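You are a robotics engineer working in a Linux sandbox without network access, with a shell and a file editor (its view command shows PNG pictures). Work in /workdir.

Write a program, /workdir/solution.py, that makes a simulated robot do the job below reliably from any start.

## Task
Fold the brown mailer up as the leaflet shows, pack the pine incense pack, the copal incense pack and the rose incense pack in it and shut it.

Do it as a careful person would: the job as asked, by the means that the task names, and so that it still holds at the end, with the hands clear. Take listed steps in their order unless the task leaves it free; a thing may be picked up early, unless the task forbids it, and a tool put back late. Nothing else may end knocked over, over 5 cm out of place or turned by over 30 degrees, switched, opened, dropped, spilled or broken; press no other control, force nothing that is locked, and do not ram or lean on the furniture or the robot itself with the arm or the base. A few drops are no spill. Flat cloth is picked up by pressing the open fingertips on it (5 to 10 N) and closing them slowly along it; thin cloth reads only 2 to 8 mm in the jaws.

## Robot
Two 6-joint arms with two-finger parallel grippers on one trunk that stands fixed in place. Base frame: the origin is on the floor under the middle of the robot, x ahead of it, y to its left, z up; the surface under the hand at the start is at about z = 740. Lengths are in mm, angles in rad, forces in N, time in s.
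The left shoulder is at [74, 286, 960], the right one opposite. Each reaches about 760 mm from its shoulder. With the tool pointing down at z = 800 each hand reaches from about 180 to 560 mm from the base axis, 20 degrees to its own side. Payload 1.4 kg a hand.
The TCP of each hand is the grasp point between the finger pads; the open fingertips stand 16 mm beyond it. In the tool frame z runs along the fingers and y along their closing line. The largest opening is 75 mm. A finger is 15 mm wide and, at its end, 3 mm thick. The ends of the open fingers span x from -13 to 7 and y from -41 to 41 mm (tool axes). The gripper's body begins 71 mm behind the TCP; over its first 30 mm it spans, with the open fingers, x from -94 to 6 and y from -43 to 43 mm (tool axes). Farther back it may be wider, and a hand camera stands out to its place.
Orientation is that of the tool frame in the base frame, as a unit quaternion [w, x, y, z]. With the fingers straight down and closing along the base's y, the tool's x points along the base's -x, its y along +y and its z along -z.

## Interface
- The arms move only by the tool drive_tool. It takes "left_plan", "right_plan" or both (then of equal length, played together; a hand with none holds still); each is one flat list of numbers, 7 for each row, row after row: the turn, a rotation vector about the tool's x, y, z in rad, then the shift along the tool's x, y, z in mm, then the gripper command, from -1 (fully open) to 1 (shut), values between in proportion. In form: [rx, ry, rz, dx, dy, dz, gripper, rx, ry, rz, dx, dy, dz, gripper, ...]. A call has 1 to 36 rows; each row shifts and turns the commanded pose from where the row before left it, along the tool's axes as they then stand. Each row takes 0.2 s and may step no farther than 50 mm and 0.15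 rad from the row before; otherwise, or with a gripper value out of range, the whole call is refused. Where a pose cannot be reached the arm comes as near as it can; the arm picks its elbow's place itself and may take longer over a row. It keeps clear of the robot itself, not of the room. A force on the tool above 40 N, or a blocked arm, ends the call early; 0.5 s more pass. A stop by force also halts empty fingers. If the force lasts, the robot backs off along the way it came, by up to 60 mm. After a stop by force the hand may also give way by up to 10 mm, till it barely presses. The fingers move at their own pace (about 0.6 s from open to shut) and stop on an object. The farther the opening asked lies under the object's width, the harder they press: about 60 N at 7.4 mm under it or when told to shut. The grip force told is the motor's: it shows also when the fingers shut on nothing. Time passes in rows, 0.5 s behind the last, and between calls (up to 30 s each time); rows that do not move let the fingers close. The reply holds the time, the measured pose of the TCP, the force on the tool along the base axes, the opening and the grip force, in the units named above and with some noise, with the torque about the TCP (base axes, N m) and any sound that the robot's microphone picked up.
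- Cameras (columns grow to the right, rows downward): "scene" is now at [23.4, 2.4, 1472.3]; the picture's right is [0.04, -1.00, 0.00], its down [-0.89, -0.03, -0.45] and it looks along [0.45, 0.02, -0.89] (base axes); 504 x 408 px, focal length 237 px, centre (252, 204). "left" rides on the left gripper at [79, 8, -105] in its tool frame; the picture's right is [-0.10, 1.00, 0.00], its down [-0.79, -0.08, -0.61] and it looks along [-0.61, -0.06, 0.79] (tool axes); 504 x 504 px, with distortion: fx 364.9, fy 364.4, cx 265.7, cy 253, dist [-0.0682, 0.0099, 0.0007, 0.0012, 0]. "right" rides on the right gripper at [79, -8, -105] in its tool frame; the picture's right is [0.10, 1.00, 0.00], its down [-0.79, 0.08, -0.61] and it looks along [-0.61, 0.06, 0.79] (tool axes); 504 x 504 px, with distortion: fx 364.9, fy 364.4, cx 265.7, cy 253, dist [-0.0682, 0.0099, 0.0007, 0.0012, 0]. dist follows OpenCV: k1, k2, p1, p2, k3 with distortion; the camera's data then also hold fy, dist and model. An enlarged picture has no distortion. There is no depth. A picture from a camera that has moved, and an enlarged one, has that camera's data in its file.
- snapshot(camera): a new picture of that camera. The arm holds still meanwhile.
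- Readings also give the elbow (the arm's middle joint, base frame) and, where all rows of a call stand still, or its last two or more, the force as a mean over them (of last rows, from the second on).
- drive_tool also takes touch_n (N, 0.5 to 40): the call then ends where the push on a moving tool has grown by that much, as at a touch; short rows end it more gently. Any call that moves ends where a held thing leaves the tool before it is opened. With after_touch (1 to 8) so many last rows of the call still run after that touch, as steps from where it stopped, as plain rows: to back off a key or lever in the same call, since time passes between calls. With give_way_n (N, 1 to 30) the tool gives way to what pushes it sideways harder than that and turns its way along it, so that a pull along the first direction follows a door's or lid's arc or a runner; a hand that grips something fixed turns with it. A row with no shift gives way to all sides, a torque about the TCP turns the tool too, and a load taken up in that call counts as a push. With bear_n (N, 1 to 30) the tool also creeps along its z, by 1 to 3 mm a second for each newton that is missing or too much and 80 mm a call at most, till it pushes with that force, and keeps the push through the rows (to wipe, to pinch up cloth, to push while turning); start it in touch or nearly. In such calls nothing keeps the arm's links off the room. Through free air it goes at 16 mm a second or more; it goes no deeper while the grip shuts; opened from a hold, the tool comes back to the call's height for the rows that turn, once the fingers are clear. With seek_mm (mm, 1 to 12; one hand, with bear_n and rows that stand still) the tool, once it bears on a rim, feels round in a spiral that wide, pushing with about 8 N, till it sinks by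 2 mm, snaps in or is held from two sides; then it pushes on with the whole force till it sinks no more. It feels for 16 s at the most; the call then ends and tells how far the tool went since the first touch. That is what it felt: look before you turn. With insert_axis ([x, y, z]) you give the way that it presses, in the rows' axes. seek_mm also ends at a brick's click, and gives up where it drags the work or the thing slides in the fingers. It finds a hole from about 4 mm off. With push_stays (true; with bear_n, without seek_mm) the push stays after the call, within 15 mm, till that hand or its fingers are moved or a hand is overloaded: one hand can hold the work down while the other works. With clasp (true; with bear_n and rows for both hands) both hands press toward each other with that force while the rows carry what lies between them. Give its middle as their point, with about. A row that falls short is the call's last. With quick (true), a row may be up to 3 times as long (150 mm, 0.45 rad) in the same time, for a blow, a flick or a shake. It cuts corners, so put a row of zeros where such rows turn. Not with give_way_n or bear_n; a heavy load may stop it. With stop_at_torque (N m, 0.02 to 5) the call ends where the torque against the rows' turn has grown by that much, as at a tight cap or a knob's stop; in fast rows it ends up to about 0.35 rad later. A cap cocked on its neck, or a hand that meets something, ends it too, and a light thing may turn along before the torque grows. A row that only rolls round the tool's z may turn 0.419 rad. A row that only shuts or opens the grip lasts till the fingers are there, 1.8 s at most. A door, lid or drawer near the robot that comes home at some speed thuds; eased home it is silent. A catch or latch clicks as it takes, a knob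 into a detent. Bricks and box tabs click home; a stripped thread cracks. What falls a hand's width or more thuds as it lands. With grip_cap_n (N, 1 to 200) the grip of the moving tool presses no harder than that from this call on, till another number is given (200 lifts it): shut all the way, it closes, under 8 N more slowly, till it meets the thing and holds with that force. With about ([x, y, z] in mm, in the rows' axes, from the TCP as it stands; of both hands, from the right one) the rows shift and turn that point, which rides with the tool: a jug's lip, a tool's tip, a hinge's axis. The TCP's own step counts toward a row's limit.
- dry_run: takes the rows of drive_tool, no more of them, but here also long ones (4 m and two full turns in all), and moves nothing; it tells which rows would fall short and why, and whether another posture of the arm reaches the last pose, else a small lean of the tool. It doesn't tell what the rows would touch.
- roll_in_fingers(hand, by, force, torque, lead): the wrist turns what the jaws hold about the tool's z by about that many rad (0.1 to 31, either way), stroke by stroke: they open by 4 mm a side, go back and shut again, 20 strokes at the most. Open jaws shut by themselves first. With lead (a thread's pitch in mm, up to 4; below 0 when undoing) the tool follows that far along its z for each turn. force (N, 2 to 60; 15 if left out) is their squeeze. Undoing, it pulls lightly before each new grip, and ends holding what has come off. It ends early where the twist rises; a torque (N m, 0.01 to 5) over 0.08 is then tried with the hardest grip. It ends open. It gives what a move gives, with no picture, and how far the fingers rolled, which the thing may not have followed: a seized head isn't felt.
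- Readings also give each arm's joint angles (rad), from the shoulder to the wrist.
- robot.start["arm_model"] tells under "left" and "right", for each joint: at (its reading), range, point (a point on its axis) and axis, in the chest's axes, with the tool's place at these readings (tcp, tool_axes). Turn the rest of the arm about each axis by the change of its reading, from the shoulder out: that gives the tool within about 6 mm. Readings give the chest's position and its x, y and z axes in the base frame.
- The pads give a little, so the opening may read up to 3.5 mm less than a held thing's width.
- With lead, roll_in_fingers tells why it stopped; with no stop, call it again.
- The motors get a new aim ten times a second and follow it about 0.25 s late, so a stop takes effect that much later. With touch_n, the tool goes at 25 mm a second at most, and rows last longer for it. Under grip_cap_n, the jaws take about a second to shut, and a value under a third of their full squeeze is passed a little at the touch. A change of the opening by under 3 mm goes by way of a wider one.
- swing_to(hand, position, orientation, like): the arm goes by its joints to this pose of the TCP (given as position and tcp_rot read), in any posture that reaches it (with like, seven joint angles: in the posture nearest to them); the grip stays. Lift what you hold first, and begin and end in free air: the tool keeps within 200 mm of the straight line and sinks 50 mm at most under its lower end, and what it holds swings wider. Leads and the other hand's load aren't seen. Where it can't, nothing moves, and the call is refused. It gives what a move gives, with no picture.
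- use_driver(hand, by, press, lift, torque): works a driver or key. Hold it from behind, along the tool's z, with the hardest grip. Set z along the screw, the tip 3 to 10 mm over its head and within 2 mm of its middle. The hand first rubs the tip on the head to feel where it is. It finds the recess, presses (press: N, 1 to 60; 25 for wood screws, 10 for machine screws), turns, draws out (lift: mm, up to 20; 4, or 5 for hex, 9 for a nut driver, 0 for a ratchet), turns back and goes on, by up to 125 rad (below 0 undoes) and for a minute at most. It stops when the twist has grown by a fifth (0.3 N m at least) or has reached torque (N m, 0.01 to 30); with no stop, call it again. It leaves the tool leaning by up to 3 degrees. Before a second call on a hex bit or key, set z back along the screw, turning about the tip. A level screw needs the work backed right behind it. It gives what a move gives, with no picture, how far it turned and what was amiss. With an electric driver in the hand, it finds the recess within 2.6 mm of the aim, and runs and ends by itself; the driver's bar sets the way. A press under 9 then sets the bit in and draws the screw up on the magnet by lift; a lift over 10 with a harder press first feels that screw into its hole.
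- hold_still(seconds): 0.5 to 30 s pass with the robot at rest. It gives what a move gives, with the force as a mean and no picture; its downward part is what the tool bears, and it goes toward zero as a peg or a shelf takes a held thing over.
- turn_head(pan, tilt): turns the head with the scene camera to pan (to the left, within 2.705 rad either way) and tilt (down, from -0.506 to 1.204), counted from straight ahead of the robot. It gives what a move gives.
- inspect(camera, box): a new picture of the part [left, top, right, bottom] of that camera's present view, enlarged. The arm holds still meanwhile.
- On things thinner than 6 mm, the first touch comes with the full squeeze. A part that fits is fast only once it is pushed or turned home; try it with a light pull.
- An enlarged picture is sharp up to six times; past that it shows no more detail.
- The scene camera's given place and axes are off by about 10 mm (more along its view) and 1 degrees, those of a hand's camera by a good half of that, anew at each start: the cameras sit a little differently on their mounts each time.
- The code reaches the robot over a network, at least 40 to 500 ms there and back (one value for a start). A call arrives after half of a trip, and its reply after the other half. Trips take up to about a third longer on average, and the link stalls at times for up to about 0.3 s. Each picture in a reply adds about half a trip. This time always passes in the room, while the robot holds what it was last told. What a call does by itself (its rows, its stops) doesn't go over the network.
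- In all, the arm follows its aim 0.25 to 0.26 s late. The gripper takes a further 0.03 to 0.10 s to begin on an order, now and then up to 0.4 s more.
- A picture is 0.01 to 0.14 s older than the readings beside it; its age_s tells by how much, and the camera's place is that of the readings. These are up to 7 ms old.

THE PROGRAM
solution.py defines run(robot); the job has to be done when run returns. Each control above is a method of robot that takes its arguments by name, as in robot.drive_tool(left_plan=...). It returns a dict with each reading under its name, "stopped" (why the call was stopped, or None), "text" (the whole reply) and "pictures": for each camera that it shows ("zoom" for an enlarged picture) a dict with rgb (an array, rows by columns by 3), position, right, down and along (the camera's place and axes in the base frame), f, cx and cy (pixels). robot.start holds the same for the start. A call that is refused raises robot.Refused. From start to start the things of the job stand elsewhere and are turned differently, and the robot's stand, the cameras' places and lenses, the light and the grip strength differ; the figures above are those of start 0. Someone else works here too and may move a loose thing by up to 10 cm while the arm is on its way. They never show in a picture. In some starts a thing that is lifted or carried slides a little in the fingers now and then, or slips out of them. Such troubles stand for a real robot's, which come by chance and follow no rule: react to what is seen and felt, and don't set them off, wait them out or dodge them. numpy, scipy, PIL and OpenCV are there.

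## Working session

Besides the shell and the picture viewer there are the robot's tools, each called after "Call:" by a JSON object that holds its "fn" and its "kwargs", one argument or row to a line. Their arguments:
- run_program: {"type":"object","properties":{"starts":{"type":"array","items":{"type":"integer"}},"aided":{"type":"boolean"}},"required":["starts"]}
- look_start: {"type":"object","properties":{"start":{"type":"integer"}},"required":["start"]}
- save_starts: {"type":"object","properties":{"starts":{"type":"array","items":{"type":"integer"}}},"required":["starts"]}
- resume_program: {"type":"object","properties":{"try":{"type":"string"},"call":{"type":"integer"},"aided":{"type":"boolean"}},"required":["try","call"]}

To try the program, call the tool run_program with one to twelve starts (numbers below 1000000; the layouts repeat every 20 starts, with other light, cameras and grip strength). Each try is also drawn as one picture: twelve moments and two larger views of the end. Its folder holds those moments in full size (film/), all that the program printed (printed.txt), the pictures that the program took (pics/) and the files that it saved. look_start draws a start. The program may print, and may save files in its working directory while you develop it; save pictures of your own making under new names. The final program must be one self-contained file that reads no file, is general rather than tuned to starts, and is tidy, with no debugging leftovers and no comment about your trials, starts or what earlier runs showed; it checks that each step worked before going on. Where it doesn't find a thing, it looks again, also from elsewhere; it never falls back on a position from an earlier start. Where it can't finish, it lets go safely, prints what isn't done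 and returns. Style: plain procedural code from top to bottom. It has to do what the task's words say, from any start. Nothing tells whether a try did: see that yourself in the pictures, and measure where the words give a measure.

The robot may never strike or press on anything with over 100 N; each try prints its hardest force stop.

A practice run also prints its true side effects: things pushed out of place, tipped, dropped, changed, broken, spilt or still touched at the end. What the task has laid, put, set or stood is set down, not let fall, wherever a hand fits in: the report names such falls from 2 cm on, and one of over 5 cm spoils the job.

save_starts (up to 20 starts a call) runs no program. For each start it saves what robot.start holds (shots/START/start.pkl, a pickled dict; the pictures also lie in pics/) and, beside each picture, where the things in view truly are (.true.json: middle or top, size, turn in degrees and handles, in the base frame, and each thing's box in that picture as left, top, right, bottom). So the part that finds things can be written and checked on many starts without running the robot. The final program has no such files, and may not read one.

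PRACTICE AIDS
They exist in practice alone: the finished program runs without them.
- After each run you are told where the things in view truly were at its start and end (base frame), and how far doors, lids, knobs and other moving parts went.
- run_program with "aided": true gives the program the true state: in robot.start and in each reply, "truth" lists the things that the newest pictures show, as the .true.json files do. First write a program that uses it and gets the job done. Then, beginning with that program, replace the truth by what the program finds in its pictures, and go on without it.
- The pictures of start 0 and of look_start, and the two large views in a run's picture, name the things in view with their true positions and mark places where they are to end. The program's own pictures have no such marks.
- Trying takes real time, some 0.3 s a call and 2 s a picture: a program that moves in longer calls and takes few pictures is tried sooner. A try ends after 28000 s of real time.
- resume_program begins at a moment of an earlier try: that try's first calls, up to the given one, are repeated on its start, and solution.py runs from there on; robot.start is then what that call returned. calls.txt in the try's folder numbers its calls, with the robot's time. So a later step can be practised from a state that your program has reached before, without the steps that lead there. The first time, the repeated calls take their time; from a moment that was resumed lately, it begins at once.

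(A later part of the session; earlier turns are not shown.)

```bash
cd /workdir && wc -l src/*.py && cat e.py
```

```text
  140 src/a_math.py
  235 src/b_see.py
  261 src/c_arm.py
   83 src/d_cal.py
  114 src/dev.py
   97 src/e_track.py
  401 src/f_fold.py
   59 src/g_packsee.py
   54 src/h_pack.py
   92 src/i_shut.py
 1536 total
def main(robot):
    rig, _ = load(robot, "059_start3/back"); rig["read"] = robot.hold_still(seconds=0.5)
    def check(tag, *unsure):
        locate(rig, *unsure); rig["read"] = robot.hold_still(seconds=0.5); print(tag, "%.0fs" % rig["read"]["time"], live(rig)); save(rig, tag)
    pick_pack(rig, "left", vec(459,316,18)); put_pack(rig, "left", 2)
    stand_aside(rig); check("packed", "lid")
    for side in ("right", "left"):
        focus(rig, (30, 50 * SIDE[side], 120), 90)
        hold_front(rig, OTHER[side]); fold_wing(rig, side); let_go(rig, gap=24.0)
        stand_aside(rig); check(side, side + " wing", "lid")
    focus(rig, (30, 0, 140), 90)
    fold_tuck(rig); stand_aside(rig); check("tuck", "tuck", "lid")
    focus(rig, (10, 0, 110), 90)
    lower_lid(rig); stand_aside(rig); check("shut", "lid")
```

```bash
cd /workdir && cat src/a_math.py src/c_arm.py
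```

```text
"""Fold a roll-end mailer with two arms, pack three incense packs in it and shut it."""
import re

import cv2
import numpy as np
from scipy.ndimage import map_coordinates
from scipy.optimize import least_squares
from scipy.spatial.transform import Rotation

# ---------------------------------------------------------------- geometry (mm, degrees)

TABLE = 740.0
SIDE = {"left": 1, "right": -1}
OTHER = {"left": "right", "right": "left"}
DOWN = np.diag([-1.0, 1.0, -1.0])
TIP = np.array([0.0, 0.0, 16.0])


def vec(*x):
    return np.array(x, float)


def unit(v):
    v = np.asarray(v, float)
    return v / np.linalg.norm(v, axis=-1, keepdims=True)


def rot(w):
    return cv2.Rodrigues(np.asarray(w, float))[0]


def rotvec(R):
    return Rotation.from_matrix(R).as_rotvec()


def turn(axis, degrees):
    return rot(unit(axis) * np.radians(degrees))


def rx(degrees):
    return turn((1, 0, 0), degrees)


def ry(degrees):
    return turn((0, 1, 0), degrees)


def rz(degrees):
    return turn((0, 0, 1), degrees)


def cos(degrees):
    return np.cos(np.radians(degrees))


def sin(degrees):
    return np.sin(np.radians(degrees))


def frame(z, x):
    """Tool axes with the fingers along z and the camera side towards x."""
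    z = unit(z)
    x = unit(np.asarray(x, float) - z * (z @ x))
    return np.c_[x, np.cross(z, x), z]


# ---------------------------------------------------------------- arm kinematics

JOINT_POINT = np.array([[0, 0, 0], [20, 0, 0], [20, 0, 264], [-40, 0, 509], [-79.5, 0, 583], [-40, 0, 583]])
JOINT_AXIS = np.array([[0, 0, 1], [0, 1, 0], [0, 1, 0], [0, 1, 0], [1, 0, 0], [0, 0, 1]], float)
JOINT_LOW = vec(-2.58, -1.535, 0.035, -1.535, -1.535, -2.059)
JOINT_HIGH = vec(2.58, 2.059, 3.054, 1.535, 1.535, 2.059)
LINK_MASS = ((1, (20, 0, 132), 1.5), (2, (-35, 0, 385), 1.0), (3, (-60, 0, 560), 0.5),
             (4, (-45, 0, 590), 0.4), (5, (-40, 0, 660), 0.7))
WRIST_TO_TCP = vec(44, 0, 166.25)


def shoulder(hand):
    return vec(60, 300 * SIDE[hand], 960)


def joints_for(hand, p, R):
    """Joint angles (zero: arm straight up) for a TCP pose; beyond reach, the stretched arm."""
    w = p - R @ WRIST_TO_TCP - shoulder(hand)
    swing = np.arctan2(w[1], w[0])
    local = rot((0, 0, -swing)) @ R
    yaw = -np.arcsin(np.clip(local[1, 2], -1, 1))
    pitch = (np.arctan2(local[0, 2], local[2, 2]) + 0.5) % (2 * np.pi) - 0.5
    rest = (rot((0, pitch, 0)) @ rot((yaw, 0, 0))).T @ local
    x = np.hypot(w[0], w[1]) - 20 - 74 * np.sin(pitch)
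    z = w[2] - 74 * np.cos(pitch)
    upper, fore = 264, np.hypot(60, 245)
    bend = np.arccos(np.clip((x * x + z * z - upper ** 2 - fore ** 2) / (2 * upper * fore), -1, 1))
    lift = np.arctan2(x, z) - np.arctan2(fore * np.sin(bend), upper + fore * np.cos(bend))
    elbow = bend + np.arctan2(60, 245)
    return vec(swing, lift, elbow, pitch - lift - elbow, yaw, np.arctan2(rest[1, 0], rest[0, 0]))


def reach_margin(hand, p, R):
    """How far (rad) the nearest joint is from its end; the stretched elbow counts as an end."""
    q = joints_for(hand, p, R)
    return min((q - JOINT_LOW).min(), (JOINT_HIGH - q).min(), q[2] - 0.45)


# Balls (centre in tool axes from the fingertips, radius) that stand for the hand behind its fingers.
HAND_BALLS = np.array([(x, y, -102, 17) for x in (-8, -80) for y in (-30, 30)]
                      + [(85, 0, -129, 22), (-44, 0, -150, 32), (-44, 0, -185, 45)], float)


def room_margin(tip, R):
    """How far the hand is from the table and from the robot's own plate, which overhangs the table."""
    x, _, z = (tip + HAND_BALLS[:, :3] @ R.T).T
    return (np.minimum(np.maximum(x - 162, z - 852), z - TABLE) - HAND_BALLS[:, 3]).min()


def links_at(hand, q):
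    R, t, links = np.eye(3), shoulder(hand), []
    for point, axis, angle in zip(JOINT_POINT, JOINT_AXIS, q):
        step = rot(axis * angle)
        t = t + R @ (point - step @ point)
        R = R @ step
        links.append((R, t))
    return links


def tool_at(hand, q):
    R, t = links_at(hand, q)[-1]
    return t + R @ (JOINT_POINT[5] + WRIST_TO_TCP), R


def weight_torques(hand, q):
    links = links_at(hand, q)
    points = np.array([t + R @ p for (R, t), p in zip(links, JOINT_POINT)])
    axes = np.array([R @ a for (R, _), a in zip(links, JOINT_AXIS)])
    torque = np.zeros(6)
    for k, centre, mass in LINK_MASS:
        arm = links[k][1] + links[k][0] @ centre - points[:k + 1]
        torque[:k + 1] += 9.81e-3 * mass * (arm[:, 0] * axes[:k + 1, 1] - arm[:, 1] * axes[:k + 1, 0])
    return torque


# ---------------------------------------------------------------- where the arms truly are
# An arm's calibration: joint offsets [0:6], sag of joints 2 to 5 [6:10], turn [10:13] and shift [13:16]
# of its foot, turn [16:19] and shift [19:22] of its camera on the mount.

CALIBRATION_SPREAD = np.r_[[0.05] * 6, 0.003, 0.004, 0.015, 0.015, 0.01, 0.01, 0.03, 20, 20, 5, [0.012] * 3, [6] * 3]
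FINGER_CORNER = vec(6.0, 1.5, 15.5)


def camera_mount(hand):
    s = SIDE[hand]
    along = unit((-0.609, -0.0595 * s, 0.791))
    right = unit(np.cross((0, 0, -1), along) * (1, 1, 0))
    return vec(79, 8 * s, -105), np.c_[right, np.cross(along, right), along]


def joint_errors(hand, cal, q):
    return cal[:6] + np.r_[0, cal[6:10] * weight_torques(hand, q)[1:5], 0]


def true_pose(hand, cal, p, R):
    """The TCP's true pose for a pose as the motors read it."""
    q = joints_for(hand, p, R)
    p, R = tool_at(hand, q + joint_errors(hand, cal, q))
    foot = rot(cal[10:13])
    return foot @ (p - shoulder(hand)) + shoulder(hand) + cal[13:16], foot @ R


def motor_pose(hand, cal, p, R):
    """The pose to command so that the TCP truly is at p, R."""
    foot = rot(cal[10:13])
    q = joints_for(hand, foot.T @ (p - shoulder(hand) - cal[13:16]) + shoulder(hand), foot.T @ R)
    return tool_at(hand, q - joint_errors(hand, cal, q - joint_errors(hand, cal, q)))


def true_mount(hand, cal):
    place, axes = camera_mount(hand)
    return place + cal[19:22], rot(cal[16:19]) @ axes


def true_view(hand, cal, view):
    """A hand camera's view with the camera where it truly is."""
    place, axes = camera_mount(hand)
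    R = view["R"] @ axes.T
    R = rot(rotvec(R))
    p, R = true_pose(hand, cal, view["p"] - R @ place, R)
    place, axes = true_mount(hand, cal)
    return dict(view, p=p + R @ place, R=R @ axes)


def fingertip_pixels(views):
    """The two open fingertips, from pictures that show them before changing backgrounds."""
    bright = np.percentile([v["rgb"][..., 0] for v in views], 85, axis=0).astype(np.float32)
    fine = cv2.resize(bright, None, fx=4, fy=4, interpolation=cv2.INTER_CUBIC)
    level = (np.percentile(bright[120:260, 150:380], 70) + np.median(bright[330:400, 110:140])) / 2
    _, labels = cv2.connectedComponents((fine < level).astype(np.uint8))
    dark = (fine < level) & (labels == np.bincount(labels[1800:][labels[1800:] > 0]).argmax())
    tips = []
    for left, right in ((90, 265), (275, 470)):
        rows, columns = np.nonzero(dark[:, 4 * left:4 * right])
        top = rows.min()
        tips.append(((columns[(rows >= top + 6) & (rows <= top + 12)].mean() + 0.5) / 4 + left - 0.5, top / 4 - 0.5))
    return np.array(tips)


def sighting(view, box, edges, x):
    """A camera pose measured on the blank, with the weights that its accuracy deserves."""
    seen = shifted(view, x)
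    steps = np.diag([1e-4] * 3 + [0.03] * 3)
    base = edge_misses(seen, box, edges)
    slope = np.array([(edge_misses(shifted(seen, s), box, edges) - base) / s.max() for s in steps]).T
    spread = np.linalg.inv(slope.T @ slope / 0.6 ** 2) + np.diag([0.002] * 3 + [0.6] * 3) ** 2
    return seen["p"], seen["R"], np.linalg.cholesky(np.linalg.inv(spread)).T


def fit_arm(hand, cal, sightings, tips=None):
    """Calibration that explains the sightings [(view as read, place, axes, weights)] and the fingertips."""
    corners = np.array([FINGER_CORNER * (1, s, 1) + (0, 37.5 * s, 0) for s in (-1, 1)])

    def misses(cal):
        out = [cal / CALIBRATION_SPREAD]
        for view, p, R, weights in sightings:
            model = true_view(hand, cal, view)
            out.append(weights @ np.r_[rotvec(model["R"] @ R.T), model["p"] - p])
        if tips is not None:
            p, R = true_mount(hand, cal)
            out.append((project(dict(sightings[0][0], p=p, R=R), corners) - tips).ravel() / 0.4)
        return np.concatenate(out)

    fit = least_squares(misses, cal, x_scale=CALIBRATION_SPREAD, loss="soft_l1", f_scale=2.5, max_nfev=15)
    return fit.x, fit.fun[22:]


# ---------------------------------------------------------------- moving
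# A goal for a hand is (fingertip point, tool axes, opening, force that the tips exert), truly, in the room.

ROW_TIME = 0.2
JOINT_STIFFNESS = vec(80, 80, 80, 13, 13, 13)
NO_FORCE = np.zeros(3)


class Failed(Exception):
    """A step that could not be done."""


def new_rig(robot):
    rig = {"robot": robot, "read": robot.start, "head": view_of(robot.start["pictures"]["scene"]),
           "scene": np.zeros(6), "cal": {h: np.zeros(22) for h in SIDE}, "goal": {}, "aim": {}, "trim": {},
           "folds": dict(FLAT), "clicks": 0}
    for hand in SIDE:
        restart_from_here(rig, hand, 75.0)
    return rig


def read_pose(rig, hand):
    w, x, y, z = rig["read"][hand + "_tcp_rot"]
    return np.array(rig["read"][hand + "_position"], float), Rotation.from_quat((x, y, z, w)).as_matrix()


def tip_pose(rig, hand):
    """Where the fingertips are now."""
    p, R = true_pose(hand, rig["cal"][hand], *read_pose(rig, hand))
    return p + R @ TIP, R


def restart_from_here(rig, hand, gap):
    rig["aim"][hand], rig["trim"][hand] = read_pose(rig, hand), np.zeros(3)
    rig["goal"][hand] = (*tip_pose(rig, hand), gap, NO_FORCE)


def command_for(rig, hand, goal):
    """The pose to command for a goal: the soft joints are led ahead by what the force bends them."""
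    tip, R, _, force = goal
    p, R = motor_pose(hand, rig["cal"][hand], tip - R @ TIP, R)
    if not force.any():
        return p, R
    q = joints_for(hand, p, R)
    torque = [np.cross(p + R @ TIP - t - L @ point, force) @ L @ axis / 1000
              for (L, t), point, axis in zip(links_at(hand, q), JOINT_POINT, JOINT_AXIS)]
    return tool_at(hand, q + torque / JOINT_STIFFNESS)


def between(a, b, share):
    return (a[0] + (b[0] - a[0]) * share, a[1] @ rot(rotvec(a[1].T @ b[1]) * share),
            a[2] + (b[2] - a[2]) * share, a[3] + (b[3] - a[3]) * share)


def rows_needed(a, b, speed):
    way = np.linalg.norm(b[0] - a[0]) + 3 * np.linalg.norm(b[3] - a[3])
    return max(1, int(np.ceil(max(way / min(speed * ROW_TIME, 42),
                                  np.linalg.norm(rotvec(a[1].T @ b[1])) / min(speed / 700, 0.135),
                                  abs(b[2] - a[2]) / min(speed * ROW_TIME * 2, 25)) - 1e-6)))


def within_reach(hand, p, R):
    """A pose that the joints allow: the fingertips stay where they are asked, the hand leans if it must."""
    q, low, high = joints_for(hand, p, R), np.maximum(JOINT_LOW, (-9, -9, 0.3, -9, -9, -9)) + 0.02, JOINT_HIGH - 0.02
    if ((q >= low) & (q <= high)).all():
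        return p, R

    def misses(q):
        at, axes = tool_at(hand, q)
        return np.r_[at + axes @ TIP - p - R @ TIP, 25 * rotvec(axes @ R.T)]

    return tool_at(hand, least_squares(misses, np.clip(q, low + 1e-3, high - 1e-3), bounds=(low, high), max_nfev=20).x)


def aim_for(rig, hand, goal):
    p, R = command_for(rig, hand, goal)
    return *within_reach(hand, p + rig["trim"][hand], R), goal[2], NO_FORCE


def plan_for(rig, hand, steps):
    rows = []
    for goal, (p, R, gap, _) in steps:
        p0, R0 = rig["aim"][hand]
        rows += [*rotvec(R0.T @ R), *R0.T @ (p - p0), np.clip(1 - gap / 37.5, -1, 1)]
        rig["aim"][hand], rig["goal"][hand] = (p, R), goal
    return [float(x) for x in rows]


def steps_for(rig, speed, paths):
    """Each hand's path cut into rows: the goal and the pose to command for it."""
    steps = {hand: [(rig["goal"][hand], (*rig["aim"][hand], rig["goal"][hand][2], NO_FORCE))] for hand in paths}
    for k in range(max(len(path) for path in paths.values())):
        legs = {hand: (steps[hand][-1][0], path[min(k, len(path) - 1)]) for hand, path in paths.items()}
        count = max(rows_needed(a, b, speed) for a, b in legs.values())
        for i in range(count):
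            goals = {hand: between(a, b, (i + 1) / count) for hand, (a, b) in legs.items()}
            aims = {hand: (steps[hand][-1][1], aim_for(rig, hand, goal)) for hand, goal in goals.items()}
            parts = int(max(max(np.linalg.norm(b[0] - a[0]) / 49, np.linalg.norm(rotvec(a[1].T @ b[1])) / 0.148)
                            for a, b in aims.values())) + 1
            for hand, (a, b) in aims.items():
                steps[hand] += [(goals[hand], between(a, b, (j + 1) / parts)) for j in range(parts)]
    return {hand: rows[1:] for hand, rows in steps.items()}


def drive(rig, speed=120.0, pause=0, cap=None, **paths):
    """Lead one or both hands through lists of goals, in step, at no more than speed (mm/s)."""
    steps = {hand: rows + rows[-1:] * pause for hand, rows in steps_for(rig, speed, paths).items()}
    count = min(len(rows) for rows in steps.values())
    for first in range(0, count, 36):
        plans = {hand + "_plan": plan_for(rig, hand, rows[first:first + 36]) for hand, rows in steps.items()}
        rig["read"] = rig["robot"].drive_tool(**plans, **({"grip_cap_n": cap} if cap else {}))
        rig["clicks"] += "heard: click" in rig["read"]["text"]
        stop = rig["read"]["stopped"] or ""
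        if stop or "out of reach" in rig["read"]["text"]:
            row = re.search(r"row (\d+)", stop)
            done = min(first + int(row.group(1)) if row else count, count) - 1
            for hand in paths:
                restart_from_here(rig, hand, steps[hand][done][0][2])
            if "left the tool" not in stop:
                return False
            return drive(rig, speed, **{hand: [goal for goal, _ in rows[min(done + 1, count - 1):]] for hand, rows in steps.items()})
    return True


def grip(rig, hand, gap, cap=200):
    """Move the fingers alone, pressing no harder than cap (N); gives the opening."""
    tip, R, _, force = rig["goal"][hand]
    rig["goal"][hand] = tip, R, gap, force
    drive(rig, cap=cap, **{hand: [rig["goal"][hand]]})
    return rig["read"][hand + "_opening"]


def travel(rig, speed=220.0, pause=0, **goals):
    """A long way through free air: the tips go straight, the wrists turn as their joints allow."""
    paths = {}
    for hand, goal in goals.items():
        a, b = (joints_for(hand, g[0] - g[1] @ TIP, g[1]) for g in (rig["goal"][hand], goal))
        steps = [between(rig["goal"][hand], goal, share) + (share,) for share in (1 / 3, 2 / 3)]
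        paths[hand] = [(p, tool_at(hand, a + (b - a) * share)[1], gap, NO_FORCE) for p, _, gap, _, share in steps] + [goal]
        rig["trim"][hand] = np.zeros(3)
    return drive(rig, speed, pause, **paths)


def settle(rig, *hands):
    """In free air: take up most of what the soft joints leave between goal and reading."""
    for hand in hands:
        rig["trim"][hand] = rig["trim"][hand] + 0.6 * np.clip(rig["goal"][hand][0] - tip_pose(rig, hand)[0], -12, 12)
    drive(rig, **{hand: [rig["goal"][hand]] for hand in hands})


def look(rig, hand):
    return true_view(hand, rig["cal"][hand], view_of(rig["robot"].snapshot(camera=hand)["pictures"][hand]))


def look_down(rig, centre, half_width):
    """An enlarged view from the head of the place around a point."""
    whole = shifted(rig["head"], rig["scene"])
    x, y = project(whole, np.asarray(centre, float))
    w = half_width * whole["f"][0] / ((centre - whole["p"]) @ whole["R"][:, 2])
    w = min(w, 250)
    x, y = np.clip(x, w, 504 - w), np.clip(y, 0.81 * w, 408 - 0.81 * w)
    reply = rig["robot"].inspect(camera="scene", box=[int(x - w), int(y - 0.81 * w), int(x + w), int(y + 0.81 * w)])
    return shifted(view_of(reply["pictures"]["zoom"]), rig["scene"])


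def park_pose(hand):
    return vec(290, 430 * SIDE[hand], 960), rz(-30 * SIDE[hand]) @ DOWN, 75.0, NO_FORCE
```

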